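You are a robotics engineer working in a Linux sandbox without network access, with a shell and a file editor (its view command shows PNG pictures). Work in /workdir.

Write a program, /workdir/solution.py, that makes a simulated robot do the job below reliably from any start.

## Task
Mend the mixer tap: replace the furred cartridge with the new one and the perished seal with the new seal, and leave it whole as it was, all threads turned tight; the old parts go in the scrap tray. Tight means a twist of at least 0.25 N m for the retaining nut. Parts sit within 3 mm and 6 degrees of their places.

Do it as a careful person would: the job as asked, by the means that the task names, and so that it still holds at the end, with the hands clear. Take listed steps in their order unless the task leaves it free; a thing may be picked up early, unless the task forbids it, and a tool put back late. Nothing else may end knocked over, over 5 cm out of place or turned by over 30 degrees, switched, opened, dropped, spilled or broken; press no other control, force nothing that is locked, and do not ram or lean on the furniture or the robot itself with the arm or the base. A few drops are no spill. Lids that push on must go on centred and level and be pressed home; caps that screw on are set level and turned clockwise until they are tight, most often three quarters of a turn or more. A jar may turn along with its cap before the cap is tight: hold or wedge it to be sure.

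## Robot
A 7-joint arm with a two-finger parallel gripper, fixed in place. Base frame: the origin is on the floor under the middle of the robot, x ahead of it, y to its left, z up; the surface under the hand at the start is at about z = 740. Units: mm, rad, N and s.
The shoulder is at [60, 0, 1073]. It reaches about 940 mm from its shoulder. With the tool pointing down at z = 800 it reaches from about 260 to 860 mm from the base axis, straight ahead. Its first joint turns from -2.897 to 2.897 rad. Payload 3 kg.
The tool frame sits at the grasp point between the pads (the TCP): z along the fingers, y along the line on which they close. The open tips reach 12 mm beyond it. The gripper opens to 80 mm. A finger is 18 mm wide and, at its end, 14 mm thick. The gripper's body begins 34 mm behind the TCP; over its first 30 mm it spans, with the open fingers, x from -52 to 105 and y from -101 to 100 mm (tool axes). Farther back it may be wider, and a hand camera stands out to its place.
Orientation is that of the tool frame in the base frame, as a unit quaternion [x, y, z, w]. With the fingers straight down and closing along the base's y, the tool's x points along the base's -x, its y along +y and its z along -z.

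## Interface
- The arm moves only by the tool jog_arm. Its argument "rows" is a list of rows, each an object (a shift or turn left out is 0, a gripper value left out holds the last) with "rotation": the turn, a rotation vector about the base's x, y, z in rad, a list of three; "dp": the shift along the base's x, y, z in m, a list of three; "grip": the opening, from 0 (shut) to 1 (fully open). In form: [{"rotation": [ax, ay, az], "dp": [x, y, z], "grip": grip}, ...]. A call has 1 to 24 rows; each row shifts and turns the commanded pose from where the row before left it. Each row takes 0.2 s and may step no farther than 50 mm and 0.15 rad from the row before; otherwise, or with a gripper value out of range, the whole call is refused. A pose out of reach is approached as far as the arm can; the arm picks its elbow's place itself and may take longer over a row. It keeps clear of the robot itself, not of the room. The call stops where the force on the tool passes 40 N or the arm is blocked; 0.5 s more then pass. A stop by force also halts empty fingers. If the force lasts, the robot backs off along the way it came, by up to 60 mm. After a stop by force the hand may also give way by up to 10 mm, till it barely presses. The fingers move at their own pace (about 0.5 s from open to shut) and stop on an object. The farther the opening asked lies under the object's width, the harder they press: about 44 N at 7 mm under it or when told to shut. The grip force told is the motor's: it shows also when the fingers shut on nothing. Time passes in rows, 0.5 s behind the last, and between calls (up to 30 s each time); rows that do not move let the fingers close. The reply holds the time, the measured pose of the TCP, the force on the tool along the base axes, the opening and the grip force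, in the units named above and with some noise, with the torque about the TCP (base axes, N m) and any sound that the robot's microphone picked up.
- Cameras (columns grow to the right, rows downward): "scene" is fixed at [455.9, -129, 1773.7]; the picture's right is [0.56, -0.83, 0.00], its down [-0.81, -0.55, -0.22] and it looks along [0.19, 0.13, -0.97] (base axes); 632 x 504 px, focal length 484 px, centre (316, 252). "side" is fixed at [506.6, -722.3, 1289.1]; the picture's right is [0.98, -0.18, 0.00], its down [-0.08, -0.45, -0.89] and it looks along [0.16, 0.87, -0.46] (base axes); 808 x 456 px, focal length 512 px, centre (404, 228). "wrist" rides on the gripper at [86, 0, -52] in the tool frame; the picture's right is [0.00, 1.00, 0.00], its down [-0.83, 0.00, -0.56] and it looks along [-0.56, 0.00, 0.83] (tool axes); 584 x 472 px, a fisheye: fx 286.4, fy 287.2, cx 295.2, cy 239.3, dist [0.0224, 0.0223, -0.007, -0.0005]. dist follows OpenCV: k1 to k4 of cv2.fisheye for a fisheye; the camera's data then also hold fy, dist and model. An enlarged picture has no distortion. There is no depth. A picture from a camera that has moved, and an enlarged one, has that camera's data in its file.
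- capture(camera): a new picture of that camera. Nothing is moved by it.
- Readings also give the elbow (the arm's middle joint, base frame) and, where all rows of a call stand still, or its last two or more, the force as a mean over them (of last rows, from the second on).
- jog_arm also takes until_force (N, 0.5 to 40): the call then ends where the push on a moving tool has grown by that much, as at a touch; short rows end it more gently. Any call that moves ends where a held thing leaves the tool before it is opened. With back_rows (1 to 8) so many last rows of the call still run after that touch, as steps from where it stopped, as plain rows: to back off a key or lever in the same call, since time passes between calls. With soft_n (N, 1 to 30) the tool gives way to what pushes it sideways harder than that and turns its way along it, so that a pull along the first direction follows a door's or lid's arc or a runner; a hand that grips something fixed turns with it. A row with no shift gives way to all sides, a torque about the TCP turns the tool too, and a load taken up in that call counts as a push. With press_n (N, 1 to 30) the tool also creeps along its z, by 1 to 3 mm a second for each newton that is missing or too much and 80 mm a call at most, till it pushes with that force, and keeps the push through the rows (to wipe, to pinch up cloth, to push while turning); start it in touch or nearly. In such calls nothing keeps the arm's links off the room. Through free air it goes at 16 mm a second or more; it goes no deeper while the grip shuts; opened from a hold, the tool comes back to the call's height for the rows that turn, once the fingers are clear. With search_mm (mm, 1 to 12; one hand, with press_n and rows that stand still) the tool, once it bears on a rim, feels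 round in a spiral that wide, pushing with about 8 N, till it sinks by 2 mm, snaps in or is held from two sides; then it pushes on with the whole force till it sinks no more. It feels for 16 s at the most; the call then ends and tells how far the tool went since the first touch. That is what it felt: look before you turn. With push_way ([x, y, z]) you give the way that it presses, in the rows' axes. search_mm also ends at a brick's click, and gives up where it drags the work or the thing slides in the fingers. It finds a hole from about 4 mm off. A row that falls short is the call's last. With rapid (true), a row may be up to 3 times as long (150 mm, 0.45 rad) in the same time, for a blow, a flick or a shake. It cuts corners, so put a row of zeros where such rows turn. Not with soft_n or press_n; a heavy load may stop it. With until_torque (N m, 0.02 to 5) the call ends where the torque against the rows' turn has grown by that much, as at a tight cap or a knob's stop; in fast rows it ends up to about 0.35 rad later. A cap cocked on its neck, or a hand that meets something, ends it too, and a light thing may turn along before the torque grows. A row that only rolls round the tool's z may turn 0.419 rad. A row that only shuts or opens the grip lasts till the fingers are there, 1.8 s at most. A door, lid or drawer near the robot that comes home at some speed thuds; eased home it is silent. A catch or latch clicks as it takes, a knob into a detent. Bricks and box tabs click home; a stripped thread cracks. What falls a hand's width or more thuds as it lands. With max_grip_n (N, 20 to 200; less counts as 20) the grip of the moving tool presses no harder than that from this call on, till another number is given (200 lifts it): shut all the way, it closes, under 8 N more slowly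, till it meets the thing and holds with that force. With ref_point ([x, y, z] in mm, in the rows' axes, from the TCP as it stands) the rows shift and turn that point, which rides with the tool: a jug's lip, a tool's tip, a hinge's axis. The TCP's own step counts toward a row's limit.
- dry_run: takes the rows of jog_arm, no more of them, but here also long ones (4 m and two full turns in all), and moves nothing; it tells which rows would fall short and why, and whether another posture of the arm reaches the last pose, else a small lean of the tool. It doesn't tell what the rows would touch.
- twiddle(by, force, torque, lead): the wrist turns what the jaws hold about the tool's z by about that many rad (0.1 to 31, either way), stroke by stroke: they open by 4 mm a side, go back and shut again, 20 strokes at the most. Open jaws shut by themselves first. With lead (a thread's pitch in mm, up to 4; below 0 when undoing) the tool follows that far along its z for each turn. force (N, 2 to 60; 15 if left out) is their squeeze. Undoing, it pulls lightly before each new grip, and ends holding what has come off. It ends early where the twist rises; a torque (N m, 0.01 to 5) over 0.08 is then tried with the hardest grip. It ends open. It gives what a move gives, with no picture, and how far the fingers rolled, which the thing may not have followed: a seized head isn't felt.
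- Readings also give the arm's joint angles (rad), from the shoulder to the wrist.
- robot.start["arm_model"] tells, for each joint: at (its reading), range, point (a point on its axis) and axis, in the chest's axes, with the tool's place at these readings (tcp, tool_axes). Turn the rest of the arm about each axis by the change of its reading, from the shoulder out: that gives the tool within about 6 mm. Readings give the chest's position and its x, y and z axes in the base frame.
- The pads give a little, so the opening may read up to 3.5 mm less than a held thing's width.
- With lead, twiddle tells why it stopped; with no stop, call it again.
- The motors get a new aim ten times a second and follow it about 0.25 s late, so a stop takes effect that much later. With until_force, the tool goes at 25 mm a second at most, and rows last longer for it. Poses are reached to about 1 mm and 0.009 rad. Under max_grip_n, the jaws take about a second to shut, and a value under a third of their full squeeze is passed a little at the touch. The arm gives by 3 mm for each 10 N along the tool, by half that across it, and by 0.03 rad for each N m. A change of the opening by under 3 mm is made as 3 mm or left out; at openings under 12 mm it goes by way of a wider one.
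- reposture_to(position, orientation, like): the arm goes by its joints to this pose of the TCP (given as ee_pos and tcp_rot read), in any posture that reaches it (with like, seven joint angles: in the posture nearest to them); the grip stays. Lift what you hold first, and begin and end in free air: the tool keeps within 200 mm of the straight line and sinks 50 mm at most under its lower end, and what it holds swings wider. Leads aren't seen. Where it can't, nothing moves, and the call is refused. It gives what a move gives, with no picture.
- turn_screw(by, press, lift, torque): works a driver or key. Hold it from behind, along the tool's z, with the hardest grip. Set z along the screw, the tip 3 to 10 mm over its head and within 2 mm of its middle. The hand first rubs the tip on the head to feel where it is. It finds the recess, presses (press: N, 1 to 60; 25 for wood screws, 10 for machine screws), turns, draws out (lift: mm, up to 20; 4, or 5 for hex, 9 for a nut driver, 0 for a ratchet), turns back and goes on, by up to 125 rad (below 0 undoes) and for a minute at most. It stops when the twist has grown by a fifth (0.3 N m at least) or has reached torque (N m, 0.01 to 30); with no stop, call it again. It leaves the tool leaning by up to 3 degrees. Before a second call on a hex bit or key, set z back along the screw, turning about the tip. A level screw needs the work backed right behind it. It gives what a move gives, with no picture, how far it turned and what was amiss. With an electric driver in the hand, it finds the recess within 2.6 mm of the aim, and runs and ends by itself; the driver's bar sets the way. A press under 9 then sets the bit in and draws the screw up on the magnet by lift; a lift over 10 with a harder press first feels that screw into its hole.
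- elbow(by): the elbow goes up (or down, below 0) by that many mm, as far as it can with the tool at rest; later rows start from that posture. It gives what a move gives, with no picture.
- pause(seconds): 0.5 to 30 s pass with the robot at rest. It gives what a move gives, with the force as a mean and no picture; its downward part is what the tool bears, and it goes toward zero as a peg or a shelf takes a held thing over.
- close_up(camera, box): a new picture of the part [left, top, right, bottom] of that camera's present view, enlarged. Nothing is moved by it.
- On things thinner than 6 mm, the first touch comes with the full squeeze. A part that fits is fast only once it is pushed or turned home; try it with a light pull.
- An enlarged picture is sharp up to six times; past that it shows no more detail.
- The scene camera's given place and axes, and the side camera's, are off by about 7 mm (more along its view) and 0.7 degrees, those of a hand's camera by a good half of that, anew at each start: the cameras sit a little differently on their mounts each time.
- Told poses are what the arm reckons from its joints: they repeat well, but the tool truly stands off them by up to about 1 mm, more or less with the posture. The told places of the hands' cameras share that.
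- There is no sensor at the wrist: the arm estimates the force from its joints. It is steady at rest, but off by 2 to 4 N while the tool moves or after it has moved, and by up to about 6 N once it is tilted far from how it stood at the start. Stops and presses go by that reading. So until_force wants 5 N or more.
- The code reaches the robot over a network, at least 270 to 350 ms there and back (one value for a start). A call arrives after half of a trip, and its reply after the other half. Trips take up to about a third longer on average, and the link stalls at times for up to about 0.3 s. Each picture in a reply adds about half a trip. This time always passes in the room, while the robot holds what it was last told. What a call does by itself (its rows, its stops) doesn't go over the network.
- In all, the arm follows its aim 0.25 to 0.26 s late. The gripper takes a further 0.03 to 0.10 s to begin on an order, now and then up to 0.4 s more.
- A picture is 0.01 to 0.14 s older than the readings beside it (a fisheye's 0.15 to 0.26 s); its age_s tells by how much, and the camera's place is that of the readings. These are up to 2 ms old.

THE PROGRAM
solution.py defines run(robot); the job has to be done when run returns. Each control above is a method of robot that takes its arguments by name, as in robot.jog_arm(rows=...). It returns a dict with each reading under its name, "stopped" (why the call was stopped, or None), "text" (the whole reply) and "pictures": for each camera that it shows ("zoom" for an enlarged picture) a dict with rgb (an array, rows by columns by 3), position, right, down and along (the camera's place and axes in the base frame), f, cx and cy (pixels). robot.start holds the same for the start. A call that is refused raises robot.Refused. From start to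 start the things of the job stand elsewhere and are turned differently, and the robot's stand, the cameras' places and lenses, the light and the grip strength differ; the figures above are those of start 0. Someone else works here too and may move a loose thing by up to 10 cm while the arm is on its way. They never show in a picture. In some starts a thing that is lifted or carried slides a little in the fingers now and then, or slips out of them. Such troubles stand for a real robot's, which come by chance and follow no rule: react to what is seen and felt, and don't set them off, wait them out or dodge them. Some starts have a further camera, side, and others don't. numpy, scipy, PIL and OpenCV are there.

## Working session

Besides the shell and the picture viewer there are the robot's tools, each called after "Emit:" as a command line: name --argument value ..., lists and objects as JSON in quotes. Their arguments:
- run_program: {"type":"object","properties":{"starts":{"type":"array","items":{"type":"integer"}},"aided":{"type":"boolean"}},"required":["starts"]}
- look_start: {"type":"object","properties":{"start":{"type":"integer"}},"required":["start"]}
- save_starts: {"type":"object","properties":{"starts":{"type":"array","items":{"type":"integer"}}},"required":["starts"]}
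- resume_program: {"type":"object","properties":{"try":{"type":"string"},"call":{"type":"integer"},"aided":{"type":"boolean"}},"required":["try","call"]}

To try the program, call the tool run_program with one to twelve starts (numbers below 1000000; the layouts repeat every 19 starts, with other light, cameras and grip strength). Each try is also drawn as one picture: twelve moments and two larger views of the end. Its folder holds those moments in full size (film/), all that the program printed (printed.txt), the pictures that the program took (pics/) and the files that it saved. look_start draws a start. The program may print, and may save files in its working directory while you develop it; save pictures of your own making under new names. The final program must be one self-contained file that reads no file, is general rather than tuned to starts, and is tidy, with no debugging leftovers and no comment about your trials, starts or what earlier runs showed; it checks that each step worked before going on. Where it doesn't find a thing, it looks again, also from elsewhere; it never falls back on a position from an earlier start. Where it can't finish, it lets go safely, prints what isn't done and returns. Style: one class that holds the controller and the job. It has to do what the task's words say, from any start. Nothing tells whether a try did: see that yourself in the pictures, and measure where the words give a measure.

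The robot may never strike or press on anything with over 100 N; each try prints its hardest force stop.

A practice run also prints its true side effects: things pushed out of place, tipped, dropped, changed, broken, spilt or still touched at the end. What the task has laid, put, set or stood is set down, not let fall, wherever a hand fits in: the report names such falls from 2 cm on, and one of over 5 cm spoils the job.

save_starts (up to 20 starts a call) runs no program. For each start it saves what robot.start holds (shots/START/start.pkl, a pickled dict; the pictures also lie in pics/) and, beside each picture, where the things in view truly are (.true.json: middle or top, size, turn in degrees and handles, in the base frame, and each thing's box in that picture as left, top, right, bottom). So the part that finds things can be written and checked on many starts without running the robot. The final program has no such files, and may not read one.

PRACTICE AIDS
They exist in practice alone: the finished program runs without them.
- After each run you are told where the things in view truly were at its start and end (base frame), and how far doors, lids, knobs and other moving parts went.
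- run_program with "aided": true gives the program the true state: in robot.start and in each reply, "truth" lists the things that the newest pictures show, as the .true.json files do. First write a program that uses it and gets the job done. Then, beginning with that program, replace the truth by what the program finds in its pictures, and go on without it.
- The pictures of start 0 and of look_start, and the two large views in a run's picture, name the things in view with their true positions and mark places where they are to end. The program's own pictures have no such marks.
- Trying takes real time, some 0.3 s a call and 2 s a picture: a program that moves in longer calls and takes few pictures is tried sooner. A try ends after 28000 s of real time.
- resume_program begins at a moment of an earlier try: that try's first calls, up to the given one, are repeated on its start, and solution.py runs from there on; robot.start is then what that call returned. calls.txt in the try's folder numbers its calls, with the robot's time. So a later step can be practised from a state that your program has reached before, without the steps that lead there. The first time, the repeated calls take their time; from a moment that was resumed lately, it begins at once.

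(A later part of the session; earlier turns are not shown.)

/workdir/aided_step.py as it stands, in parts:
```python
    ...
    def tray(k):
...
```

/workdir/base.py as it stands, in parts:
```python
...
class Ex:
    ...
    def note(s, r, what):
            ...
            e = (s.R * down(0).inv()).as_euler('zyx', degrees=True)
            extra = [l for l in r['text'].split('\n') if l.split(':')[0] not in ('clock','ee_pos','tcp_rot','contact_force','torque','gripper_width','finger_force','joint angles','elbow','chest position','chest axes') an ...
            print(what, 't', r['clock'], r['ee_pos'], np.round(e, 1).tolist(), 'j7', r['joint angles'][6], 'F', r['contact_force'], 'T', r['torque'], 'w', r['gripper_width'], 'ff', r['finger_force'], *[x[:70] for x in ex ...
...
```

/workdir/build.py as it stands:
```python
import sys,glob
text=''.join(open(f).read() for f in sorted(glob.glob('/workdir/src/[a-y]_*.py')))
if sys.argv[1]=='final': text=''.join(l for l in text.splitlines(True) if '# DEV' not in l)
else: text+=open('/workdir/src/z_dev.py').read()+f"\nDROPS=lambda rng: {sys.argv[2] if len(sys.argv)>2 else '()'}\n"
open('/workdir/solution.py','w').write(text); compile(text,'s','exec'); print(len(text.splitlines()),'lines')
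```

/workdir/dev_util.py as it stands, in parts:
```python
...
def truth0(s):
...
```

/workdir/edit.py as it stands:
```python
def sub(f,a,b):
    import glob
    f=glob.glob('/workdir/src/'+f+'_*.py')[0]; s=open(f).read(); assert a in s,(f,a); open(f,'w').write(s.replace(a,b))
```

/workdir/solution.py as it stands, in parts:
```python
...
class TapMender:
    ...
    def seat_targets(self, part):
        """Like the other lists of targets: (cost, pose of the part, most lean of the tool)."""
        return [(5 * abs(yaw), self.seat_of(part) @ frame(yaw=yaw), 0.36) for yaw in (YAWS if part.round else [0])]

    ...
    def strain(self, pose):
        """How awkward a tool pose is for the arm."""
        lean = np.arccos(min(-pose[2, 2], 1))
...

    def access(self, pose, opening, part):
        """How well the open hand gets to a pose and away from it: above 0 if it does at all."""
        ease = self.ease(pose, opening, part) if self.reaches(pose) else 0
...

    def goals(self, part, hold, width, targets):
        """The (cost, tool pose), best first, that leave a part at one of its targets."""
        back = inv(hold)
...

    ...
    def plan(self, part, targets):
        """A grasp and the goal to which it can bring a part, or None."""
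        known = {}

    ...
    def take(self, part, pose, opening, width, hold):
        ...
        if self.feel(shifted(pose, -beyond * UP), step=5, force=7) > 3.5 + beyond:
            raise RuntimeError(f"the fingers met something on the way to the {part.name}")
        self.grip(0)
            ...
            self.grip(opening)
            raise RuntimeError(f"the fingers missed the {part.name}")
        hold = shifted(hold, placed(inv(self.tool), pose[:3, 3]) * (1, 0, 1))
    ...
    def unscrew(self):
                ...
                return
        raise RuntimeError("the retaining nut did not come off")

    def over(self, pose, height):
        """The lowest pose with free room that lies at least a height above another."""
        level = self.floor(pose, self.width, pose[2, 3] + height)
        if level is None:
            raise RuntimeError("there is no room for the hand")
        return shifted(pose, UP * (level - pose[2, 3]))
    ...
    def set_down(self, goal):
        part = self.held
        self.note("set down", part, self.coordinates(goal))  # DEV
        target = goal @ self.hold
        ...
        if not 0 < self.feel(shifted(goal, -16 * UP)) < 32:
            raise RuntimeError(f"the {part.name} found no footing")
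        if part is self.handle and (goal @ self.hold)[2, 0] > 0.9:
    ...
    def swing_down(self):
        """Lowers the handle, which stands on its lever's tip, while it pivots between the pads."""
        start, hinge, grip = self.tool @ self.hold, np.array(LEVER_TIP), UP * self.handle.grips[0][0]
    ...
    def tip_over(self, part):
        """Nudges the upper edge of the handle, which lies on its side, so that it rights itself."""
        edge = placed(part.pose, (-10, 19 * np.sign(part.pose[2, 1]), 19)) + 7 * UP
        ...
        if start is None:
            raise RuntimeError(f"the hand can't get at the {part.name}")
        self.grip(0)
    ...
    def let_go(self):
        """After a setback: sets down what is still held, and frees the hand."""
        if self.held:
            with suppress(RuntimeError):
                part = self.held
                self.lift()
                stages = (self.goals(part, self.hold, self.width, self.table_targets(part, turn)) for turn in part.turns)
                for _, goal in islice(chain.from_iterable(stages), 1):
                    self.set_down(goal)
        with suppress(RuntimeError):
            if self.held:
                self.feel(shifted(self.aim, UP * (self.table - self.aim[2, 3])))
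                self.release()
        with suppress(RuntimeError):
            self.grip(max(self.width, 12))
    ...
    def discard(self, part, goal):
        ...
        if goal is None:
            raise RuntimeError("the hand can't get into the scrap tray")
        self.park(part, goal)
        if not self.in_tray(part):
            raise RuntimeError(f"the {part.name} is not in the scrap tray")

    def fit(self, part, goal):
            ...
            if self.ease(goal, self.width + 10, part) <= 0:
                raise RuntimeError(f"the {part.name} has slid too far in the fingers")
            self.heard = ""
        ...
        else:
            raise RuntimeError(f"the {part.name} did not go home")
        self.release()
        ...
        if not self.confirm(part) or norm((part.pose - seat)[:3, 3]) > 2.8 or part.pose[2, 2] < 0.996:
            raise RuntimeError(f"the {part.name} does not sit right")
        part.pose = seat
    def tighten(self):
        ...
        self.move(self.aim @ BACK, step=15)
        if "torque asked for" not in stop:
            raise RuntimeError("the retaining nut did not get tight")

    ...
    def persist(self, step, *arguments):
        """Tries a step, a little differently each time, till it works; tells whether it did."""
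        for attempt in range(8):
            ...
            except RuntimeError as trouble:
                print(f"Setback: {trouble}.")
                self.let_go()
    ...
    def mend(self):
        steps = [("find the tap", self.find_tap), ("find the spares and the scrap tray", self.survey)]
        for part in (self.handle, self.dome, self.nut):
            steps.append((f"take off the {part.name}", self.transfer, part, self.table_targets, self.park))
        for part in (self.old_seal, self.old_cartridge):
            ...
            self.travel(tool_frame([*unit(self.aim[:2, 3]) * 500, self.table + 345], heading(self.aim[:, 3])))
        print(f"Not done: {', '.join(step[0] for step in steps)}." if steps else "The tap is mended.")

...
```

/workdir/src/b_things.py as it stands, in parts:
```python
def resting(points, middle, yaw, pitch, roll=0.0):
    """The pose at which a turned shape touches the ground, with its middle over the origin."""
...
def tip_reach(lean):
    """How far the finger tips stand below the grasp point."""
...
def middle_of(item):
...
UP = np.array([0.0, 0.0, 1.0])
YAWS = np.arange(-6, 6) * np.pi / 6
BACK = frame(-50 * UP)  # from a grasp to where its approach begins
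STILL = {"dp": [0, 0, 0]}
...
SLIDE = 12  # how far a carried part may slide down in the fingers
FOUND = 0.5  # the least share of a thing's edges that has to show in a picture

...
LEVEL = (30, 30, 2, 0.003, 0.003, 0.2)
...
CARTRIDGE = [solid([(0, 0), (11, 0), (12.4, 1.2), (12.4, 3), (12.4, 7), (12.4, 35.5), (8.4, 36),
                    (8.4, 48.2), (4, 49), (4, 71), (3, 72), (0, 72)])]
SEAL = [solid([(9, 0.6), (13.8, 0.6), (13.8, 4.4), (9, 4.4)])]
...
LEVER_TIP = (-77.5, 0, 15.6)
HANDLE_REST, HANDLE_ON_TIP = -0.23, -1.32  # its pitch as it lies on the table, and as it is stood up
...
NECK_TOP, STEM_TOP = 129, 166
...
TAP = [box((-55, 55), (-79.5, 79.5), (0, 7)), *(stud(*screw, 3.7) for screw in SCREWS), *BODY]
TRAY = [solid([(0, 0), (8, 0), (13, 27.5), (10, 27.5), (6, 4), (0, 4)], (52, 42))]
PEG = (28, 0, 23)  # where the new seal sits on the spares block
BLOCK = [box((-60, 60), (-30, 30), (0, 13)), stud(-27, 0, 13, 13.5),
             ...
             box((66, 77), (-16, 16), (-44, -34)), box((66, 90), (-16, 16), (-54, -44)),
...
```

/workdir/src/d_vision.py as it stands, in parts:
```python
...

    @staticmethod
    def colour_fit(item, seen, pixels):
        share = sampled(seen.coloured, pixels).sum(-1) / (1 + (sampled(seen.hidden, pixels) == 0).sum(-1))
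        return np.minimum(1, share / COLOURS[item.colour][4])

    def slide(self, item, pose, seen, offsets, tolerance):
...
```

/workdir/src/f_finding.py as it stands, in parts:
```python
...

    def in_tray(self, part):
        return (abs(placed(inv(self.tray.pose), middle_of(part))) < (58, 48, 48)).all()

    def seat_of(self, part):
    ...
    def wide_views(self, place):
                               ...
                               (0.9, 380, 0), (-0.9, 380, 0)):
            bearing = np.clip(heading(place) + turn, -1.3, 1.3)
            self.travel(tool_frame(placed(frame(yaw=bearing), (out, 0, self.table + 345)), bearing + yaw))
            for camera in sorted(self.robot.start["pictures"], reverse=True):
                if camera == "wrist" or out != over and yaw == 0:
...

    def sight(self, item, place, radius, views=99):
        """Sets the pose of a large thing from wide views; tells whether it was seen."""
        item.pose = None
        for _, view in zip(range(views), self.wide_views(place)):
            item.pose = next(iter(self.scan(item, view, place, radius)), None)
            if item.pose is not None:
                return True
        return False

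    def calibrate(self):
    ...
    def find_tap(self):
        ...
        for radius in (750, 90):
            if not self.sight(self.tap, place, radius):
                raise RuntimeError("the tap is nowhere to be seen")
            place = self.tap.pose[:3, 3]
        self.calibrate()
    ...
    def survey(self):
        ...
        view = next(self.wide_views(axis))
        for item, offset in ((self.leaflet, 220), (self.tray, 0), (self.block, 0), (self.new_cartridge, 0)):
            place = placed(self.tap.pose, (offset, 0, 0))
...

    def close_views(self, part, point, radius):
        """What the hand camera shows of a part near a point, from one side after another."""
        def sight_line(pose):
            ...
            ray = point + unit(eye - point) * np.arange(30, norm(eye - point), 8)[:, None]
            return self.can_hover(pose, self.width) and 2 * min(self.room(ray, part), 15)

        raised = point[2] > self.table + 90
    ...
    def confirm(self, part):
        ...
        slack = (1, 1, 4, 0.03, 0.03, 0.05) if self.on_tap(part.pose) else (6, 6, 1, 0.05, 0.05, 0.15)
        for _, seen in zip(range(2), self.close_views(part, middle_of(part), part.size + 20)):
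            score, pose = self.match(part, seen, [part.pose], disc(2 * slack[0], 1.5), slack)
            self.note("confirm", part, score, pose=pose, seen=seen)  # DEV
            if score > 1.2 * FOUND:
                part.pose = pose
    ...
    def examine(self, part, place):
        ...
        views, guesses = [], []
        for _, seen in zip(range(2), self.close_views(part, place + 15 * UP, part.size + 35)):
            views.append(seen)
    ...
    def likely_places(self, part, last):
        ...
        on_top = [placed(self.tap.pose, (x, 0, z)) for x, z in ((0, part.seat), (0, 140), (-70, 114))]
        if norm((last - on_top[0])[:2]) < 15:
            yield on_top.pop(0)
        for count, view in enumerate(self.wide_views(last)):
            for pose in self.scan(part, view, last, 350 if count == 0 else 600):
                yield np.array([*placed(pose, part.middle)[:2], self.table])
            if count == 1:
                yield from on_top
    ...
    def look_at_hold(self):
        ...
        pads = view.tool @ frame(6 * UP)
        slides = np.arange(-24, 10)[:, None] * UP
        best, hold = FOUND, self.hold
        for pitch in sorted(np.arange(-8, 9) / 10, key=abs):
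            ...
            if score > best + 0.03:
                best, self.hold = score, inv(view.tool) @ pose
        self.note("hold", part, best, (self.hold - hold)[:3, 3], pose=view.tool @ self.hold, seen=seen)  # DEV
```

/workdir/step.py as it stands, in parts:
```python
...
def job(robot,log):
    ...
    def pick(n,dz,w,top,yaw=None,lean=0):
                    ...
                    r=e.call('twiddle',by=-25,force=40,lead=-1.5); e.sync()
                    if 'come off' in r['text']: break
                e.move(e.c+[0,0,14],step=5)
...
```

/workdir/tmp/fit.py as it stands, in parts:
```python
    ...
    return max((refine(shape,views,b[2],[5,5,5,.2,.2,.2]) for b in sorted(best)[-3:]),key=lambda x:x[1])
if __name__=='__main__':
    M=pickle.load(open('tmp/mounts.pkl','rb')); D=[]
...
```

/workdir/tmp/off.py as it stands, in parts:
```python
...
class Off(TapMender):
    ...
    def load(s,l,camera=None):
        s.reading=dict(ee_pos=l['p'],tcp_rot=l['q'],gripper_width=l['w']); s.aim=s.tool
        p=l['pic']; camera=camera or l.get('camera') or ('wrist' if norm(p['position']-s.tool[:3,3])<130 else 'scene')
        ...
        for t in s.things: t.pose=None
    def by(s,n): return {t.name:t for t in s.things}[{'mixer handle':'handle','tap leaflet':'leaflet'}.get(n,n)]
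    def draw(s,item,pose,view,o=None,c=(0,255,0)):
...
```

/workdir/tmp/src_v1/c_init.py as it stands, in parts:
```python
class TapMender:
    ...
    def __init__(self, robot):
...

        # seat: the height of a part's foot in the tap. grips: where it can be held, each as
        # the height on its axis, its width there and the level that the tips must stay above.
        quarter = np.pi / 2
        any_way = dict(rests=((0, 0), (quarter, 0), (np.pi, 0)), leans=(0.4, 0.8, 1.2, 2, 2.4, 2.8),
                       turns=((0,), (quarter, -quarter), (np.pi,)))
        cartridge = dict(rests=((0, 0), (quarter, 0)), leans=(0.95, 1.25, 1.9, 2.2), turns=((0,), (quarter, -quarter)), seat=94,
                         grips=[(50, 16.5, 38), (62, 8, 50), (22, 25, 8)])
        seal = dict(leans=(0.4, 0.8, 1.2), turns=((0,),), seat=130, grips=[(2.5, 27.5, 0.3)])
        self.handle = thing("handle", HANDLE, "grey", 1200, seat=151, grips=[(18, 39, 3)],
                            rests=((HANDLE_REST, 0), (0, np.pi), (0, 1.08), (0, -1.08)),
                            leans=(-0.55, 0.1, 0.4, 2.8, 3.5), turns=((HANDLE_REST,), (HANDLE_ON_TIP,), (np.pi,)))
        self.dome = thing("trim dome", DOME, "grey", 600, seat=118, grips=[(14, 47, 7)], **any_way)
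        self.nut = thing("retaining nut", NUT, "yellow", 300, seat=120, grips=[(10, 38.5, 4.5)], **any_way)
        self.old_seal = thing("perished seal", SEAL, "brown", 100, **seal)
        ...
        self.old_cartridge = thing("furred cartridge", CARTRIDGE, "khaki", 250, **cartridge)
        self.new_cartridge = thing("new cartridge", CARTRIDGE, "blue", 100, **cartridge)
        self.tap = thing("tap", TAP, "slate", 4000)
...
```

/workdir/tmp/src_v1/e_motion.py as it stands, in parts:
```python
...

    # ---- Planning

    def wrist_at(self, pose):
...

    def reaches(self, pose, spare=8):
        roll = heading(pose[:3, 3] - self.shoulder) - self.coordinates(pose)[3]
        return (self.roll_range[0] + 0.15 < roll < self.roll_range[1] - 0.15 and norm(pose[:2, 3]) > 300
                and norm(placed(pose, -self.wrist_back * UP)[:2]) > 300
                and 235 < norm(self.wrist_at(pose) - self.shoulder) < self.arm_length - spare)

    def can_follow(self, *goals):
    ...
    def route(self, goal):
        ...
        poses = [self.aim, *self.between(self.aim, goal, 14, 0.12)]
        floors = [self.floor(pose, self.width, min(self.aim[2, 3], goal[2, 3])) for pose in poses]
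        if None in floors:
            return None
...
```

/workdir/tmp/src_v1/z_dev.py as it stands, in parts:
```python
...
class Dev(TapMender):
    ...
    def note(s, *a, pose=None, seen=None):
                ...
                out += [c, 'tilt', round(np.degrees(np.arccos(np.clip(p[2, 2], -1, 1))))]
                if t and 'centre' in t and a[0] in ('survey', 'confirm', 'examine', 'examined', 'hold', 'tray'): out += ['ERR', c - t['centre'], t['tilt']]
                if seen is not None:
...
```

View /workdir/tmp/m1.png

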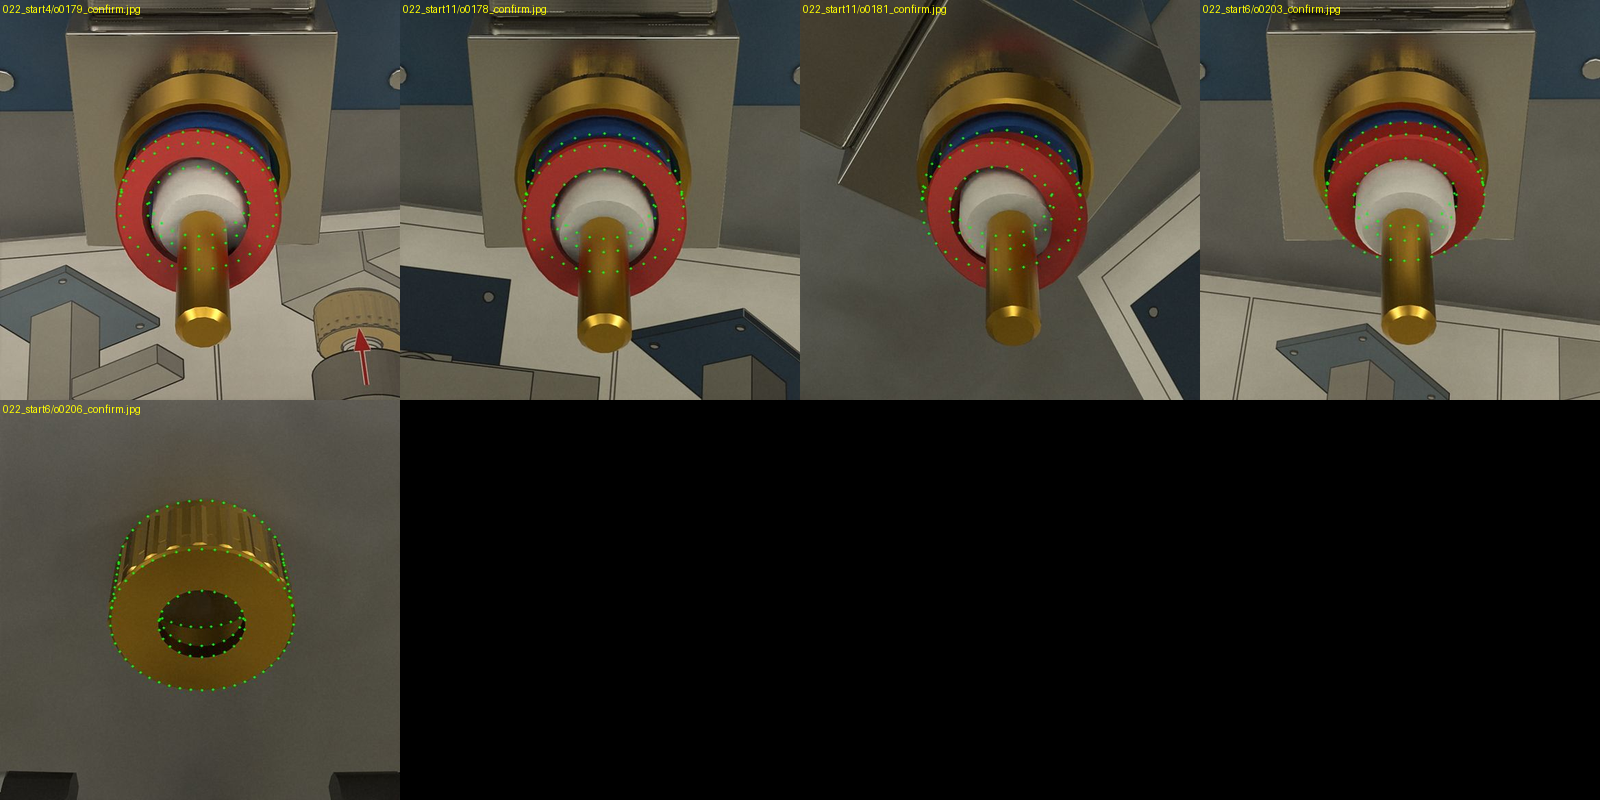

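```bash
cd /workdir; python3 - <<'E'
from edit import sub
# ---------- init
sub('c','''        # seat: the height of a part's foot in the tap. grips: where it can be held, each as
        # the height on its axis, its width there and the level that the tips must stay above.
''','''        # seat: the height of a part's foot in the tap. turns: the pitches that it may be set
        # down at, the best first. grips: where it can be held, each as x and z in its own frame,
        # its width there and the z that the finger tips must stay above.
''')
sub('c','''leans=(0.95, 1.25, 1.9, 2.2), turns=((0,), (quarter, -quarter)), seat=94,
                         grips=[(50, 16.5, 38), (62, 8, 50), (22, 25, 8)])''','''leans=(0.95, 1.25, 1.9, 2.2), seat=94,
                         turns=((0,), (quarter, -quarter)),
                         grips=[(0, 50, 16.5, 38), (0, 62, 8, 50), (0, 22, 25, 8), (0, 8, 25, -9)])''')
sub('c','grips=[(2.5, 27.5, 0.3)]','grips=[(0, 2.5, 27.5, 0.3)]')
sub('c','''seat=151, grips=[(18, 39, 3)],
''','''seat=151,
                            grips=[(x, 18, 39, 3) for x in (0, -35, -70)],
''')
sub('c','grips=[(14, 47, 7)]','grips=[(0, 14, 47, 7)]')
sub('c','grips=[(10, 38.5, 4.5)]','grips=[(0, 10, 38.5, 4.5)]')
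sub('b','''FOUND = 0.5''','''HEADROOM = 80  # the empty hand keeps this far over the table, above any loose part
FOUND = 0.5''')
# ---------- motion
sub('e','''    def reaches(self, pose, spare=8):
        roll = heading(pose[:3, 3] - self.shoulder) - self.coordinates(pose)[3]
        return (self.roll_range[0] + 0.15 < roll < self.roll_range[1] - 0.15 and norm(pose[:2, 3]) > 300
                and norm(placed(pose, -self.wrist_back * UP)[:2]) > 300
                and 235 < norm(self.wrist_at(pose) - self.shoulder) < self.arm_length - spare)
''','''    def bend(self, pose):
        """How far the tool points to the side of the forearm's line, and how far below it."""
        span = self.wrist_at(pose) - self.shoulder
        dip = np.arcsin(-unit(span)[2]) + 0.85 * np.arccos(min(norm(span) / self.arm_length, 1)) + 0.21
        _, aside, above = pose[:3, 2] @ frame(yaw=heading(span), pitch=dip)[:3, :3]
        return abs(aside), -above

    def reaches(self, pose, spare=8):
        roll = heading(pose[:3, 3] - self.shoulder) - self.coordinates(pose)[3]
        return (self.roll_range[0] + 0.15 < roll < self.roll_range[1] - 0.15 and norm(pose[:2, 3]) > 300
                and norm(placed(pose, -self.wrist_back * UP)[:2]) > 300 and self.bend(pose)[1] > -0.5
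                and 235 < norm(self.wrist_at(pose) - self.shoulder) < self.arm_length - spare)
''')
sub('e','''        floors = [self.floor(pose, self.width, min(self.aim[2, 3], goal[2, 3])) for pose in poses]
''','''        lowest = max(min(self.aim[2, 3], goal[2, 3]), 0 if self.held else self.table + HEADROOM + 15)
        floors = [self.floor(pose, self.width, lowest) for pose in poses]
''')
sub('e','''    # ---- Planning
''','''    def lookout(self, bearing, out=500, yaw=0):
        """A pose high over the table."""
        return tool_frame(placed(frame(yaw=bearing), (out, 0, self.table + 345)), bearing + yaw)

    def unwind(self):
        """Takes the arm out of a posture with the wrist bent over backwards, where it gets stuck."""
        *_, turn, bend, _ = self.reading["joint angles"]
        if abs(turn) < 1.2 or bend > 0.15:
            return
        home = self.lookout(heading(self.aim[:, 3]))
        for _ in range(12):
            with suppress(RuntimeError):
                self.move(shifted(self.aim, UP * (home - self.aim)[2, 3]))
            if self.tool[2, 3] > home[2, 3] - 30:
                self.command("reposture_to", position=home[:3, 3].tolist(),
                             orientation=Rotation.from_matrix(home[:3, :3]).as_quat().tolist(),
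                             like=[float(heading(home[:, 3])), *self.robot.start["joint angles"][1:]])
                return

    # ---- Planning
''')
# ---------- finding
sub('f','''    def in_tray(self, part):
        return (abs(placed(inv(self.tray.pose), middle_of(part))) < (58, 48, 48)).all()
''','''    @staticmethod
    def bears(item, part):
        """Tells whether a part lies in the tray or on the block."""
        return (abs(placed(inv(item.pose), middle_of(part))) < (*item.half[:2] - 7, 48)).all()
''')
sub('f','''            bearing = np.clip(heading(place) + turn, -1.3, 1.3)
            self.travel(tool_frame(placed(frame(yaw=bearing), (out, 0, self.table + 345)), bearing + yaw))
''','''            self.travel(self.lookout(np.clip(heading(place) + turn, -1.3, 1.3), out, yaw))
''')
sub('f','''    def sight(self, item, place, radius, views=99):
        """Sets the pose of a large thing from wide views; tells whether it was seen."""
        item.pose = None
        for _, view in zip(range(views), self.wide_views(place)):
            item.pose = next(iter(self.scan(item, view, place, radius)), None)
            if item.pose is not None:
                return True
        return False
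''','''    def sight(self, item, place, radius, *views):
        """The pose of a large thing, from some views or else from new ones."""
        for view in chain(views, self.wide_views(place)):
            for pose in self.scan(item, view, place, radius):
                return pose
        raise RuntimeError(f"the {item.name} is nowhere to be seen")

    def track(self, item, view):
        """Follows the tray or the block, with the parts on it, in case it has been moved."""
        score, pose = self.match(item, self.evidence(item, view), [item.pose], disc(15, 3), LEVEL)
        self.note("tray", item, score, pose=pose)  # DEV
        if score < 0.9 * FOUND:
            pose = self.sight(item, pose[:3, 3], 200)
        for part in self.parts:
            if part.pose is not None and self.bears(item, part):
                part.pose = pose @ inv(item.pose) @ part.pose
        item.pose = pose
''')
sub('f','''            if not self.sight(self.tap, place, radius):
                raise RuntimeError("the tap is nowhere to be seen")
''','''            self.tap.pose = self.sight(self.tap, place, radius)
''')
s=open('src/f_finding.py').read()
a=s.index('        for item, offset in ((self.leaflet'); b=s.index('    def close_views')
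s=s[:a]+'''        with suppress(RuntimeError):
            self.leaflet.pose = self.sight(self.leaflet, placed(self.tap.pose, (220, 0, 0)), 480, view)
            self.note("survey", self.leaflet, self.scores)  # DEV
        for item in (self.tray, self.block):
            item.pose = self.sight(item, axis, 550, view)
            self.note("survey", item, self.scores)  # DEV
        self.new_seal.pose = self.block.pose @ frame(PEG)
        self.new_cartridge.last = axis
        self.locate(self.new_cartridge)

'''+s[b:]
open('src/f_finding.py','w').write(s)
sub('f','''            return self.can_hover(pose, self.width) and 2 * min(self.room(ray, part), 15)
''','''            is_high = self.hand_at(pose, self.width)[:, 2].min() > self.table + HEADROOM
            return is_high and self.can_hover(pose, self.width) and 2 * min(self.room(ray, part), 15)
''')
sub('f','''        for _, seen in zip(range(2), self.close_views(part, middle_of(part), part.size + 20)):
            score, pose = self.match(part, seen, [part.pose], disc(2 * slack[0], 1.5), slack)
''','''        poses = [part.pose]
        if part is self.new_seal and self.on_tap(part.pose):  # it may hang askew on the cartridge
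            poses += [self.seat_of(part) @ frame(7 * UP, yaw, 0.5) for yaw in YAWS]
        for seen in islice(self.close_views(part, middle_of(part), part.size + 20), 2):
            score, pose = max((self.match(part, seen, [pose], disc(2 * slack[0], 1.5), slack) for pose in poses),
                              key=itemgetter(0))
''')
sub('f','if score > 1.2 * FOUND:','if score > 1.28 * FOUND:')
sub('f','for _, seen in zip(range(2), self.close_views(part, place + 15 * UP, part.size + 35)):','for seen in islice(self.close_views(part, place + 15 * UP, part.size + 35), 2):')
sub('f','''        if norm((last - on_top[0])[:2]) < 15:
            yield on_top.pop(0)
        for count, view in enumerate(self.wide_views(last)):
            for pose in self.scan(part, view, last, 350 if count == 0 else 600):
                yield np.array([*placed(pose, part.middle)[:2], self.table])
''','''        if norm((last - on_top[0])[:2]) < 15 and last[2] > on_top[0][2]:
            yield on_top.pop(0)
        tried = []
        for count, view in enumerate(self.wide_views(last)):
            for pose in self.scan(part, view, last, 450 if count == 0 else 600):
                place = np.array([*placed(pose, part.middle)[:2], self.table])
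                if sum(norm(place - other) < 15 for other in tried) < 2:
                    tried.append(place)
                    yield place
''')
sub('f','''        slides = np.arange(-24, 10)[:, None] * UP
''','''        slides = np.arange(-10, 24)[:, None] * view.tool[:3, 2]
''')
sub('f','''                best, self.hold = score, inv(view.tool) @ pose
''','''                best, self.hold = score, inv(view.tool) @ pose
            if best > 1.5 * FOUND:
                break
''')
sub('z',"['ERR', c - t['centre'], t['tilt']]","['ERR', c - t['centre'], t.get('tilt', 0)]")
E
cat > src/g_handling.py <<'E'

    # ---- Choosing where to grip a part and where to leave it

    def seat_targets(self, part):
        """Like the other lists of targets: (cost, pose of the part, most lean of the tool)."""
        yaws = YAWS if part.round else [0]
        return [(5 * abs(yaw), self.seat_of(part) @ frame(yaw=yaw), 0.36) for yaw in yaws]

    def tray_targets(self, part):
        targets = []
        for x, y, yaw, pitch in product((-34, -18, 0, 18, 34), (-20, 0, 20), YAWS, sum(part.turns, ())):
            pose = self.tray.pose @ frame((x, y, 4)) @ resting(part.skin, part.middle, yaw, pitch)
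            points = placed(pose, part.skin)
            if self.room(points + 9 * UP, part) > 7 and self.room(points, part, self.tray) > 6:
                targets.append((np.hypot(x - (18 if part.shape is SEAL else -18), y) / 2, pose, 0.8))
        return targets

    def gaps(self, places, part, height=0):
        """How far some places lie, seen from above, from the other things over a height."""
        points = np.vstack([placed(item.pose, item.skin) for item in self.things
                            if item is not part and item.pose is not None])
        return cKDTree(points[points[:, 2] > self.table + height, :2]).query(places[..., :2])[0]

    def table_targets(self, part, pitches=None):
        """Free spots near the tap or, to turn a part to one of some pitches, where the arm is nimble."""
        places = placed(self.tap.pose, list(product(range(-320, -30, 20), range(-280, 281, 20), [0])))
        gaps, out = self.gaps(places, part) - part.size, norm(places[:, :2], axis=1)
        if pitches is None:
            costs = norm(places - self.tap.pose[:3, 3], axis=1) / 10 + np.maximum(85 - gaps, 0) / 2
        else:
            costs = abs(out - 520) / 10 + np.maximum(130 - gaps, 0) / 4
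        costs += np.maximum(470 - out, 0) / 4 + np.maximum(400 - places[:, 0], 0) / 2
        targets, chosen = [], []
        for index in np.argsort(costs):
            place = places[index]
            if len(chosen) < 4 and gaps[index] > 20 and all(norm(place - other) > 70 for other in chosen):
                chosen.append(place)
                for yaw, pitch in product(YAWS, pitches or part.turns[0]):
                    pose = shifted(resting(part.skin, part.middle, yaw, pitch), place)
                    targets.append((costs[index] - costs.min(), pose, 1.4))
        return targets

    def strain(self, pose):
        """How awkward a tool pose is for the arm."""
        lean = np.arccos(min(-pose[2, 2], 1))
        aside, below = self.bend(pose)
        backwards = max(0.3 - below - aside / 2, 0) * min(lean / 0.4, 1)
        turn = wrapped(heading(pose[:, 1]) - np.pi / 2 - heading(self.tap.pose[:, 0]))
        return 22 * lean + 10 * lean ** 2 + 80 * backwards + 2 * abs(turn)

    def access(self, pose, opening, part):
        """How well the open hand gets to a pose and away from it: above 0 if it does at all."""
        ease = self.ease(pose, opening, part) if self.reaches(pose) else 0
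        free = ease > 0 and self.ease(pose @ frame(-20 * UP), opening, part) > 0
        return ease if free and self.can_hover(pose @ BACK, opening) else 0

    def goals(self, part, hold, width, targets):
        """The (cost, tool pose), best first, that leave a part at one of its targets."""
        back = inv(hold)
        is_off_axis = norm(back[:2, 3]) > 15
        options = [(cost + self.strain(pose @ back), pose @ back) for cost, pose, lean in targets
                   if -pose[2] @ back[:, 2] > np.cos(lean) and not (is_off_axis and self.on_tap(pose))]
        return self.best(options, lambda pose: self.access(pose, width + 10, part), 18)

    def grasps(self, part):
        """The (cost, grasp) of the ways to grip a part across its axis."""
        axis = part.pose[:3, 2]
        lowest = placed(part.pose, part.skin)[:, 2].min()
        if not part.round:
            yaws = heading(part.pose[:, 1]) + np.array([-np.pi, np.pi]) / 2
        elif norm(axis[:2]) > 0.17:
            yaws = heading(axis) + np.array([0, np.pi])
        else:
            yaws = heading(self.tap.pose[:, 0]) + np.arange(24) * np.pi / 12
        for yaw, (rank, (x, z, width, floor)), slant in product(yaws, enumerate(part.grips), SLANTS):
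            lean = wrapped(slant - np.arctan2(axis[0] * np.cos(yaw) + axis[1] * np.sin(yaw), axis[2]))
            if abs(lean) > 1.2:
                continue
            pose = tool_frame(placed(part.pose, (x, 0, max(z, floor + tip_reach(slant)))), yaw, lean)
            rise = max(0, lowest + tip_reach(lean) - pose[2, 3], self.table + 2 - placed(pose, HAND)[:, 2].min())
            pose = shifted(pose, UP * rise)
            hold = inv(pose) @ part.pose
            if part.round:
                hold = hold @ frame(yaw=heading(hold[1]) - np.pi / 2)
            across, _, along = placed(hold, (x, 0, z))
            if abs(across) < 8 and along < 11.6:
                cost = self.strain(pose) + 8 * rank + rise + self.unrest * self.dice.random()
                is_flat = placed(part.pose, (x, 0, z))[2] < lowest + 5 < self.table + 22
                grasp = SimpleNamespace(pose=pose, width=width, hold=hold, is_flat=is_flat)
                yield cost, changed(grasp, opening=width + 20)
                yield cost + 4, changed(grasp, opening=width + 10)

    def plan(self, part, targets):
        """A grasp and the goal to which it can bring a part, or None."""
        known = {}

        def worth(grasp):
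            key = (grasp.width, *np.round(grasp.hold[:3] / (0.1, 2, 0.1, 3)).flat)
            if known.get(key, 0) is None:
                return 0
            hand = placed(inv(part.pose), self.hand_at(grasp.pose, grasp.width + 3))
            ease = distance(part.shape, hand).min() > 0.3 and self.access(grasp.pose, grasp.opening, part)
            if ease > 0 and key not in known:
                known[key] = next(self.goals(part, grasp.hold, grasp.width, targets), None)
            return ease + max(120 - known[key][0], 0) if ease > 0 and known[key] else 0

        for _, grasp in islice(self.best(self.grasps(part), worth, 138), 30):
            if self.can_follow(grasp.pose @ BACK, grasp.pose):
                for _, goal in islice(self.goals(part, grasp.hold, grasp.width, targets), 8):
                    way = [grasp.pose, shifted(grasp.pose, 40 * UP), shifted(goal, 40 * UP), goal]
                    if self.can_follow(grasp.pose @ BACK, *way, goal @ BACK):
                        return grasp, goal
        return None

    # ---- Handling parts

    def take(self, part, grasp):
        self.note("take", part, self.coordinates(grasp.pose), grasp.opening)  # DEV
        self.grip(grasp.opening)
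        self.travel(grasp.pose @ BACK)
        beyond = 3 * grasp.is_flat  # the tips feel for what a thin part lies on
        if self.feel(shifted(grasp.pose, -beyond * UP), step=5, force=7) > 3.5 + beyond:
            raise RuntimeError(f"the fingers met something on the way to the {part.name}")
        self.grip(0)
        if not -4 < self.width - grasp.width < 2.5:
            self.grip(grasp.opening)
            raise RuntimeError(f"the fingers missed the {part.name}")
        self.hold = shifted(grasp.hold, placed(inv(self.tool), grasp.pose[:3, 3]) * (1, 0, 1))
        if part is self.nut and self.is_seated(part, 8, 0.25):
            self.unscrew()
        self.held, part.pose = part, None
        self.lift()

    def unscrew(self):
        if not any("come off" in self.command("twiddle", by=-25, force=40, lead=-1.5) for _ in range(4)):
            raise RuntimeError("the retaining nut did not come off")
        self.grip(0)

    def over(self, pose, height):
        """The lowest pose with free room that lies at least a height above another."""
        level = self.floor(pose, self.width, pose[2, 3] + height)
        if level is None:
            raise RuntimeError("there is no room for the hand")
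        return shifted(pose, UP * (level - pose[2, 3]))

    def lift(self):
        """Raises the held part, after drawing it out from under whatever stands over it."""
        def is_clear(pose):
            return (self.reaches(pose, 2) and self.room(self.hand_at(pose, self.width)) > 1
                    and self.room(placed(pose @ self.hold, self.held.skin)) > -0.5)

        def is_way_out(corner):
            poses = self.between(raised, corner, 8) + self.between(corner, self.over(corner, 28), 8)
            return all(map(is_clear, poses))

        if self.on_tap(self.tool @ self.hold):
            self.move(shifted(self.aim, 12 * UP), step=3)
        else:
            raised = shifted(self.aim, 5 * UP)
            corners = (shifted(raised, aside) for aside in disc(90, 15))
            self.move(raised, next(filter(is_way_out, corners), raised), step=5)
        self.move(self.over(self.aim, 28), step=12)

    def release(self):
        part, self.held = self.held, None
        part.pose = self.tool @ self.hold
        self.grip(self.width + 12)
        self.move(self.aim @ BACK, step=15)

    def set_down(self, goal):
        part = self.held
        self.note("set down", part, self.coordinates(goal))  # DEV
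        target = goal @ self.hold
        self.travel(self.over(goal, 25))
        self.look_at_hold()
        if self.access(target @ inv(self.hold), self.width + 10, part) > 0:
            goal = target @ inv(self.hold)
            self.move(self.over(goal, 22), step=8)
        if not 0 < self.feel(shifted(goal, -16 * UP)) < 32:
            raise RuntimeError(f"the {part.name} found no footing")
        if part is self.handle and (goal @ self.hold)[2, 0] > 0.9:
            self.swing_down()
        self.release()

    def swing_down(self):
        """Lowers the handle, which stands on its lever's tip, while it pivots between the pads."""
        start, grip = self.tool @ self.hold, (inv(self.hold)[0, 3], 0, self.handle.grips[0][1])
        yaw, pitch = self.coordinates(self.aim)[3:5]
        arc = []
        for share in np.linspace(0, 1, 9)[1:]:
            pose = start @ frame(LEVER_TIP, pitch=share * (HANDLE_REST - HANDLE_ON_TIP)) @ frame(-LEVER_TIP)
            arc.append(tool_frame(placed(pose, grip), yaw, -pitch * (1 - share)) @ frame(-placed(self.hold, grip)))
        self.move(*arc, step=5, until_force=18)
        self.hold = inv(self.tool) @ pose

    def push(self, part, strokes):
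        """Pushes a part with the shut fingers along the best of some (cost, start of the tips, way)."""
        def worth(pose, way):
            ease = self.access(pose, 0, None)
            for share in (1, 0.75, 0.5, 0.25):
                further = shifted(pose, share * way)
                ease = ease > 0 and self.reaches(further) and min(ease, self.ease(further, 0, part))
            return ease

        options = []
        for (cost, start, way), yaw, lean in product(strokes, YAWS, (-1.1, -0.8, -0.4, 0, 0.3, 0.55)):
            pose = tool_frame(start + 9 * abs(np.sin(lean)) * UP, yaw, lean) @ frame(-12 * UP)
            options.append((cost + self.strain(pose) + self.unrest * self.dice.random(), pose, way))
        _, pose, way = next(self.best(options, worth, 18), (0, None, None))
        if pose is None:
            raise RuntimeError(f"the hand can't get at the {part.name}")
        self.note("push", part, self.coordinates(pose), way)  # DEV
        self.grip(0)
        self.travel(pose @ BACK)
        if self.feel(pose, step=5, force=7) < 5:
            self.feel(shifted(self.aim, way), step=4, force=9)
            self.move(pose, step=10)
        self.move(pose @ BACK, step=15)
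        part.last, part.pose = middle_of(part) + way / 2, None

    def tip_over(self, part):
        """Nudges the upper edge of the handle, which lies on its side, so that it rights itself."""
        edge = placed(part.pose, (-10, 19 * np.sign(part.pose[2, 1]), 19)) - 5 * UP
        way = unit(-part.pose[:3, 2] * (1, 1, 0))
        self.push(part, [(0, edge - 30 * way, 42 * way)])

    def shove(self, part):
        """Slides a part that the hand has no room to grip to where there is more."""
        points, middle = placed(part.pose, part.skin), middle_of(part)
        longest = part.pose[:3, :3] @ (np.eye(3)[part.half.argmax()] * (part.half.max() - part.half[1]))
        strokes = []
        for bearing, length in product(YAWS, (25, 50, 75)):
            way = frame(yaw=bearing)[:3, 0]
            before, after = self.gaps(np.array([middle, middle + length * way]), part, 10)
            if after > before and all(self.room(points + gone * way + 2 * UP, part) > -1
                                      for gone in range(12, length, 12)):
                for share in (0, -1, 1) if norm(longest) > 10 else (0,):
                    aim = middle + share * longest
                    near = points[abs((points - aim) @ np.cross(way, UP)) < 10]
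                    start = aim + way * (((near - aim) @ way).min() - 20)
                    start[2] = near[:, 2].min() + min(0.3 * np.ptp(near[:, 2]), 8)
                    strokes.append((max(70 - after, 0) + 15 * abs(share), start, (length + 8) * way))
        self.push(part, strokes)

    def fetch(self, part, targets):
        """Picks a part up, once it is freed and righted; gives the tool pose for one of its targets."""
        for _ in range(8):
            self.unwind()
            self.locate(part)
            if part is self.handle and abs(part.pose[2, 1]) > 0.6:
                try:
                    self.tip_over(part)
                except RuntimeError:
                    self.shove(part)
                continue
            plan = self.plan(part, targets(part))
            if plan:
                self.take(part, plan[0])
                return plan[1]
            plans = (self.plan(part, self.table_targets(part, turn)) for turn in part.turns)
            plan = next(filter(None, plans), None)
            if plan:
                self.take(part, plan[0])
                self.set_down(plan[1])
            else:
                self.shove(part)
        raise RuntimeError(f"the {part.name} could not be gripped the right way")

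    def let_go(self):
        """After a setback: sets down what is still held, and frees the hand."""
        part = self.held
        with suppress(RuntimeError):
            if part:
                self.lift()
                self.unwind()
                self.look_at_hold()
                stages = (self.goals(part, self.hold, self.width, self.table_targets(part, turn))
                          for turn in part.turns)
                for _, goal in islice(chain.from_iterable(stages), 1):
                    self.set_down(goal)
        with suppress(RuntimeError):
            if self.held:
                self.feel(shifted(self.aim, UP * (self.table - self.aim[2, 3])))
                self.release()
        with suppress(RuntimeError):
            if self.reading["finger_force"] > 5 and not self.held:
                self.grip(self.width + 12)
            if self.free_room(self.tool, self.width) < 9:
                self.move(self.aim @ BACK, step=10)

    # ---- The job

    def take_off(self, part):
        self.set_down(self.fetch(part, self.table_targets))
        self.locate(part)

    def scrap(self, part):
        if part.pose is None:
            self.locate(part)
        if self.bears(self.tray, part) and not self.plan(part, self.tray_targets(part)):
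            return
        self.travel(self.over(self.fetch(part, self.tray_targets), 70))
        self.track(self.tray, self.look())
        _, goal = next(self.goals(part, self.hold, self.width, self.tray_targets(part)), (0, None))
        if goal is None:
            raise RuntimeError("the hand can't get into the scrap tray")
        self.set_down(goal)
        self.track(self.tray, self.look())
        self.locate(part)
        if not self.bears(self.tray, part):
            raise RuntimeError(f"the {part.name} is not in the scrap tray")

    def fit(self, part):
        if part.pose is not None and self.bears(self.block, part):
            self.track(self.block, next(self.wide_views(middle_of(self.block))))
        goal = self.fetch(part, self.seat_targets)
        seat = frame(self.seat_of(part)[:3, 3], heading((goal @ self.hold)[:, 0]))
        clear = (NECK_TOP if part.shape is CARTRIDGE else STEM_TOP) + 6 - part.seat
        self.travel(self.over(goal, clear))
        if not any(self.insert(part, seat, clear) for _ in range(3)):
            raise RuntimeError(f"the {part.name} did not go home")
        self.release()
        part.pose = shifted(seat, UP * THREAD * (part is self.nut))
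        if not (self.confirm(part) and self.is_seated(part, 8 if part is self.nut else 2.8)):
            raise RuntimeError(f"the {part.name} does not sit right")

    def insert(self, part, seat, clear):
        """Lowers the held part onto its seat and pushes it home, or else draws it back up."""
        def proud():
            return (self.tool @ self.hold - seat)[2, 3]

        self.look_at_hold()
        goal = seat @ inv(self.hold)
        if goal[2, 2] > -0.9 or self.ease(goal, self.width + 10, part) <= 0:
            raise RuntimeError(f"the {part.name} has slid too far in the fingers")
        self.heard = ""
        self.move(shifted(goal, clear * UP), step=8)
        self.feel(shifted(goal, -12 * UP))
        self.note("fit", part, proud(), self.heard)  # DEV
        give = 7 if part is self.nut else 3.5 if part.shape is SEAL else 6
        if proud() > give:
            self.command("jog_arm", rows=[STILL] * 4, press_n=10, search_mm=4, push_way=[0, 0, -1])
            self.note("search", part, proud(), self.reading["stopped"])  # DEV
            self.feel(shifted(self.aim, -(proud() + 12) * UP))
        if proud() < give and part is not self.nut:
            self.feel(shifted(self.aim, -30 * UP), step=1.5, force=24)
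            self.note("press", part, proud(), self.heard)  # DEV
        if proud() < give and ("snap" in self.heard or part not in (self.dome, self.handle)):
            return True
        self.move(shifted(self.aim, (clear + 3 - proud()) * UP), step=6)
        return False

    def tighten(self):
        """Screws the nut down; it is set on anew if it is not square on its thread."""
        self.locate(self.nut)
        if not self.is_seated(self.nut, 8):
            self.fit(self.nut)
        pose = self.tap.pose @ tool_frame(UP * (self.nut.seat + 21), 0)
        self.grip(self.nut.grips[0][2] + 16)
        self.travel(pose @ BACK)
        self.feel(pose, step=5)
        stops = (self.command("twiddle", by=25, force=30, lead=1.5, torque=TIGHT) for _ in range(4))
        stop = next(filter(None, stops), "")
        self.move(self.aim @ BACK, step=15)
        self.nut.pose = self.seat_of(self.nut)
        if "torque asked for" not in stop:
            raise RuntimeError("the retaining nut did not get tight")
        if not (self.confirm(self.nut) and self.is_seated(self.nut)):
            self.fit(self.nut)
            raise RuntimeError("the retaining nut jammed before it was down")

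    def check_scrap(self):
        self.track(self.tray, next(self.wide_views(middle_of(self.tray))))
        for part in (self.old_seal, self.old_cartridge):
            self.locate(part)
            if not self.bears(self.tray, part):
                self.scrap(part)

    def persist(self, step, *arguments):
        """Tries a step, a little differently each time, till it works; tells whether it did."""
        for attempt in range(8):
            self.unrest = 5 * max(attempt - 1, 0)
            try:
                if not self.held:
                    step(*arguments)
                    return True
            except RuntimeError as trouble:
                print(f"Setback: {trouble}.")
                self.note("SETBACK", trouble)  # DEV
            self.let_go()
        return False

    def mend(self):
        def each(words, step, *parts):
            return [(f"{words} the {part.name}", step, part) for part in parts]

        steps = [("find the tap", self.find_tap), ("find the spares and the scrap tray", self.survey),
                 *each("take off", self.take_off, self.handle, self.dome, self.nut),
                 *each("scrap", self.scrap, self.old_seal, self.old_cartridge),
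                 *each("fit", self.fit, self.new_cartridge, self.new_seal, self.nut),
                 ("tighten the retaining nut", self.tighten),
                 *each("fit", self.fit, self.dome, self.handle),
                 ("check the scrap tray", self.check_scrap)]
        while steps and self.persist(*steps[0][1:]):
            del steps[0]
        with suppress(RuntimeError):
            if self.held:
                self.release()
            self.travel(self.lookout(heading(self.aim[:, 3])))
        print(f"Not done: {', '.join(step[0] for step in steps)}." if steps else "The tap is mended.")


def run(robot):
    TapMender(robot).mend()
E
python3 - <<'E'
from edit import sub
sub('b','LEVER_TIP = (-77.5, 0, 15.6)','LEVER_TIP = np.array([-77.5, 0, 15.6])')
sub('b','BACK = frame','SLANTS = np.arange(-39, 40) * 0.08  # between the tool and the axis of a gripped part\nBACK = frame')
sub('b','HEADROOM = 80','THREAD = 4.5  # how far the nut goes down as it is screwed on\nTIGHT = 0.5  # the twist in N m that it is given\nHEADROOM = 80')
sub('f','''    def wide_views(''','''    def is_seated(self, part, way=2.8, tilt=0.09):
        off = inv(self.seat_of(part)) @ part.pose
        return (norm(off[:3, 3]) < way and off[2, 2] > np.cos(tilt)
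                and (part.round or off[0, 0] > np.cos(tilt)))

    def wide_views(''')
sub('z','''    def let_go(s):
        s.note('SETBACK', _tb.format_exc().strip().split('\\n')[-1]); super().let_go()
''','')
E
python3 build.py dev
cat > tmp/plansim.py <<'E'
from off import *
import traceback,os
LF=pickle.load(open('tmp/lf.pkl','rb')) if os.path.exists('tmp/lf.pkl') else {}
class Sim(Off):
    def setup(s,k):
        s.reset(); T=truth0(k); s.reading=dict(start(k)); s.aim=s.tool; s.table=740; s.events=[]
        s.load(dict(p=s.reading['ee_pos'],q=s.reading['tcp_rot'],w=80,pic=s.reading['pictures']['wrist']))
        t=T['mixer handle']; y=np.radians(t['yaw']+90)
        s.tap.pose=frame([*t['centre'][:2],740],y)@frame((29,0,0))
        for p in s.parts[:5]: p.pose=s.seat_of(p)
        def put(it,n,dy=0,pitch=0):
            t=T[n]; it.pose=shifted(resting(it.skin,it.middle,np.radians(t['yaw']+dy),pitch),[*(t.get('centre') or t['top'])[:2],740])
        put(s.tray,'scrap'); put(s.new_cartridge,'new cartridge')
        t=T['new seal']; s.block.pose=frame([*t['centre'][:2],740],np.radians(t['yaw']))@frame((-28,0,0))
        if k not in LF:
            for c in ('scene','wrist','side'):
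                v=s.load(dict(p=s.reading['ee_pos'],q=s.reading['tcp_rot'],w=80,pic=start(k)['pictures'][c]),c)
                LF[k]=next(iter(s.scan(s.leaflet,v,placed(s.tap.pose,[220,0,0]),480)),None)
                if LF[k] is not None: break
            pickle.dump(LF,open('tmp/lf.pkl','wb'))
        s.leaflet.pose=LF[k]
        s.new_seal.pose=s.block.pose@frame(PEG)
    def set(s,pose): s.reading['ee_pos']=pose[:3,3].copy(); s.reading['tcp_rot']=Rotation.from_matrix(pose[:3,:3]).as_quat()
    def command(s,name,**k):
        s.set(s.aim)
        return 'come off torque asked for' if name=='twiddle' else ''
    def grip(s,o): s.reading['gripper_width']=s.w if o==0 else min(o,80)
    def tag(s,pose): c=s.coordinates(pose); return f' y{np.degrees(c[3]):.0f} l{-np.degrees(c[4]):.0f}'+('!' if s.bend(pose)[1]+s.bend(pose)[0]/2<.1 and abs(c[4])>.3 else '')
    def take(s,part,g):
        s.w=g.width-.5; s.events.append(f'{part.name.split()[-1][:4]}{s.tag(g.pose)} w{g.width:.0f}+{g.opening-g.width:.0f}'); super().take(part,g)
        d=norm((s.aim-g.pose)[:2,3])
        if d>1: s.events[-1]+=f' drag{d:.0f}'
    def note(s,*a,**k):
        if a[0]=='push': s.way=a[3]; s.events.append(f'push y{np.degrees(a[2][3]):.0f} l{-np.degrees(a[2][4]):.0f} {a[3][:2].round()}')
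    def push(s,part,strokes):
        s.w=0; p=part.pose; super().push(part,strokes); part.pose=shifted(p,s.way-8*unit(s.way))
        if len(strokes)==1 and part is s.handle: part.pose=shifted(resting(part.skin,part.middle,heading(p[:,0]),-.23),[*middle_of(part)[:2],740])
        s.ground(part)
    def ground(s,part):
        part.pose=shifted(part.pose,UP*(740-placed(part.pose,part.skin)[:,2].min()))
        while distance(TAP[:1],placed(inv(s.tap.pose)@part.pose,part.skin)).min()<0: part.pose=shifted(part.pose,UP)
    def unwind(s): pass
    def locate(s,part):
        n=len(list(islice(s.close_views(part,middle_of(part),50),2))); assert n==2,'views'
    def look_closely(s,*a): pass
    def evidence(s,it,v,*a): return v and super().evidence(it,v,*a)
    def set_down(s,goal):
        s.travel(s.over(goal,14)); s.move(goal); s.events[-1]+=f'>{goal[0,3]:.0f},{goal[1,3]:.0f}{s.tag(goal)}'
        if s.held is s.handle and (goal@s.hold)[2,0]>.9: s.swing_down(); s.events[-1]+=f' swing z{s.tool[2,3]:.0f}'
        s.release()
    def scrap(s,part): goal=s.fetch(part,s.tray_targets); s.travel(s.over(goal,70)); s.set_down(goal)
    def fit(s,part): goal=s.fetch(part,s.seat_targets); s.travel(s.over(goal,30)); s.move(goal); s.events[-1]+=f'>FIT{s.tag(goal)}'; s.release()
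s=Sim(SimpleNamespace(start=start(0)))
def steps(s): return [(s.take_off,p) for p in s.parts[:3]]+[(s.scrap,p) for p in s.parts[3:5]]+[(s.fit,p) for p in (s.new_cartridge,s.new_seal,s.nut,s.dome,s.handle)]
def show(s):
    import re
    return re.sub(r' y-?0 l-?0','',' | '.join(s.events)).replace('+20','')
if __name__=='__main__':
  for k in map(int,sys.argv[1:]):
    t0=time.time()
    try:
        s.setup(k); ST=[]
        for f,p in steps(s): ST.append({t.name:t.pose for t in s.things}); f(p)
        pickle.dump(ST,open(f'tmp/st{k}.pkl','wb'))
    except Exception as e: s.events.append('FAIL '+repr(e)+traceback.format_exc()[-300:])
    print(k,round(time.time()-t0),show(s),flush=True)
E
python3 tmp/plansim.py 0 | cut -c1-600
```

```text
1433 lines
0 39 hand y0 l-9 w39>585,200 y0 l4 | dome w47>498,40 | nut w38>518,-100 | seal w28>762,292 y58 l-0 | cart w16>763,328 y-2 l0 | cart y60 l-0 w16>FIT | seal w28>FIT | nut w38>FIT | dome w47>FIT | hand y0 l-1 w39>FIT y0 l-14
```

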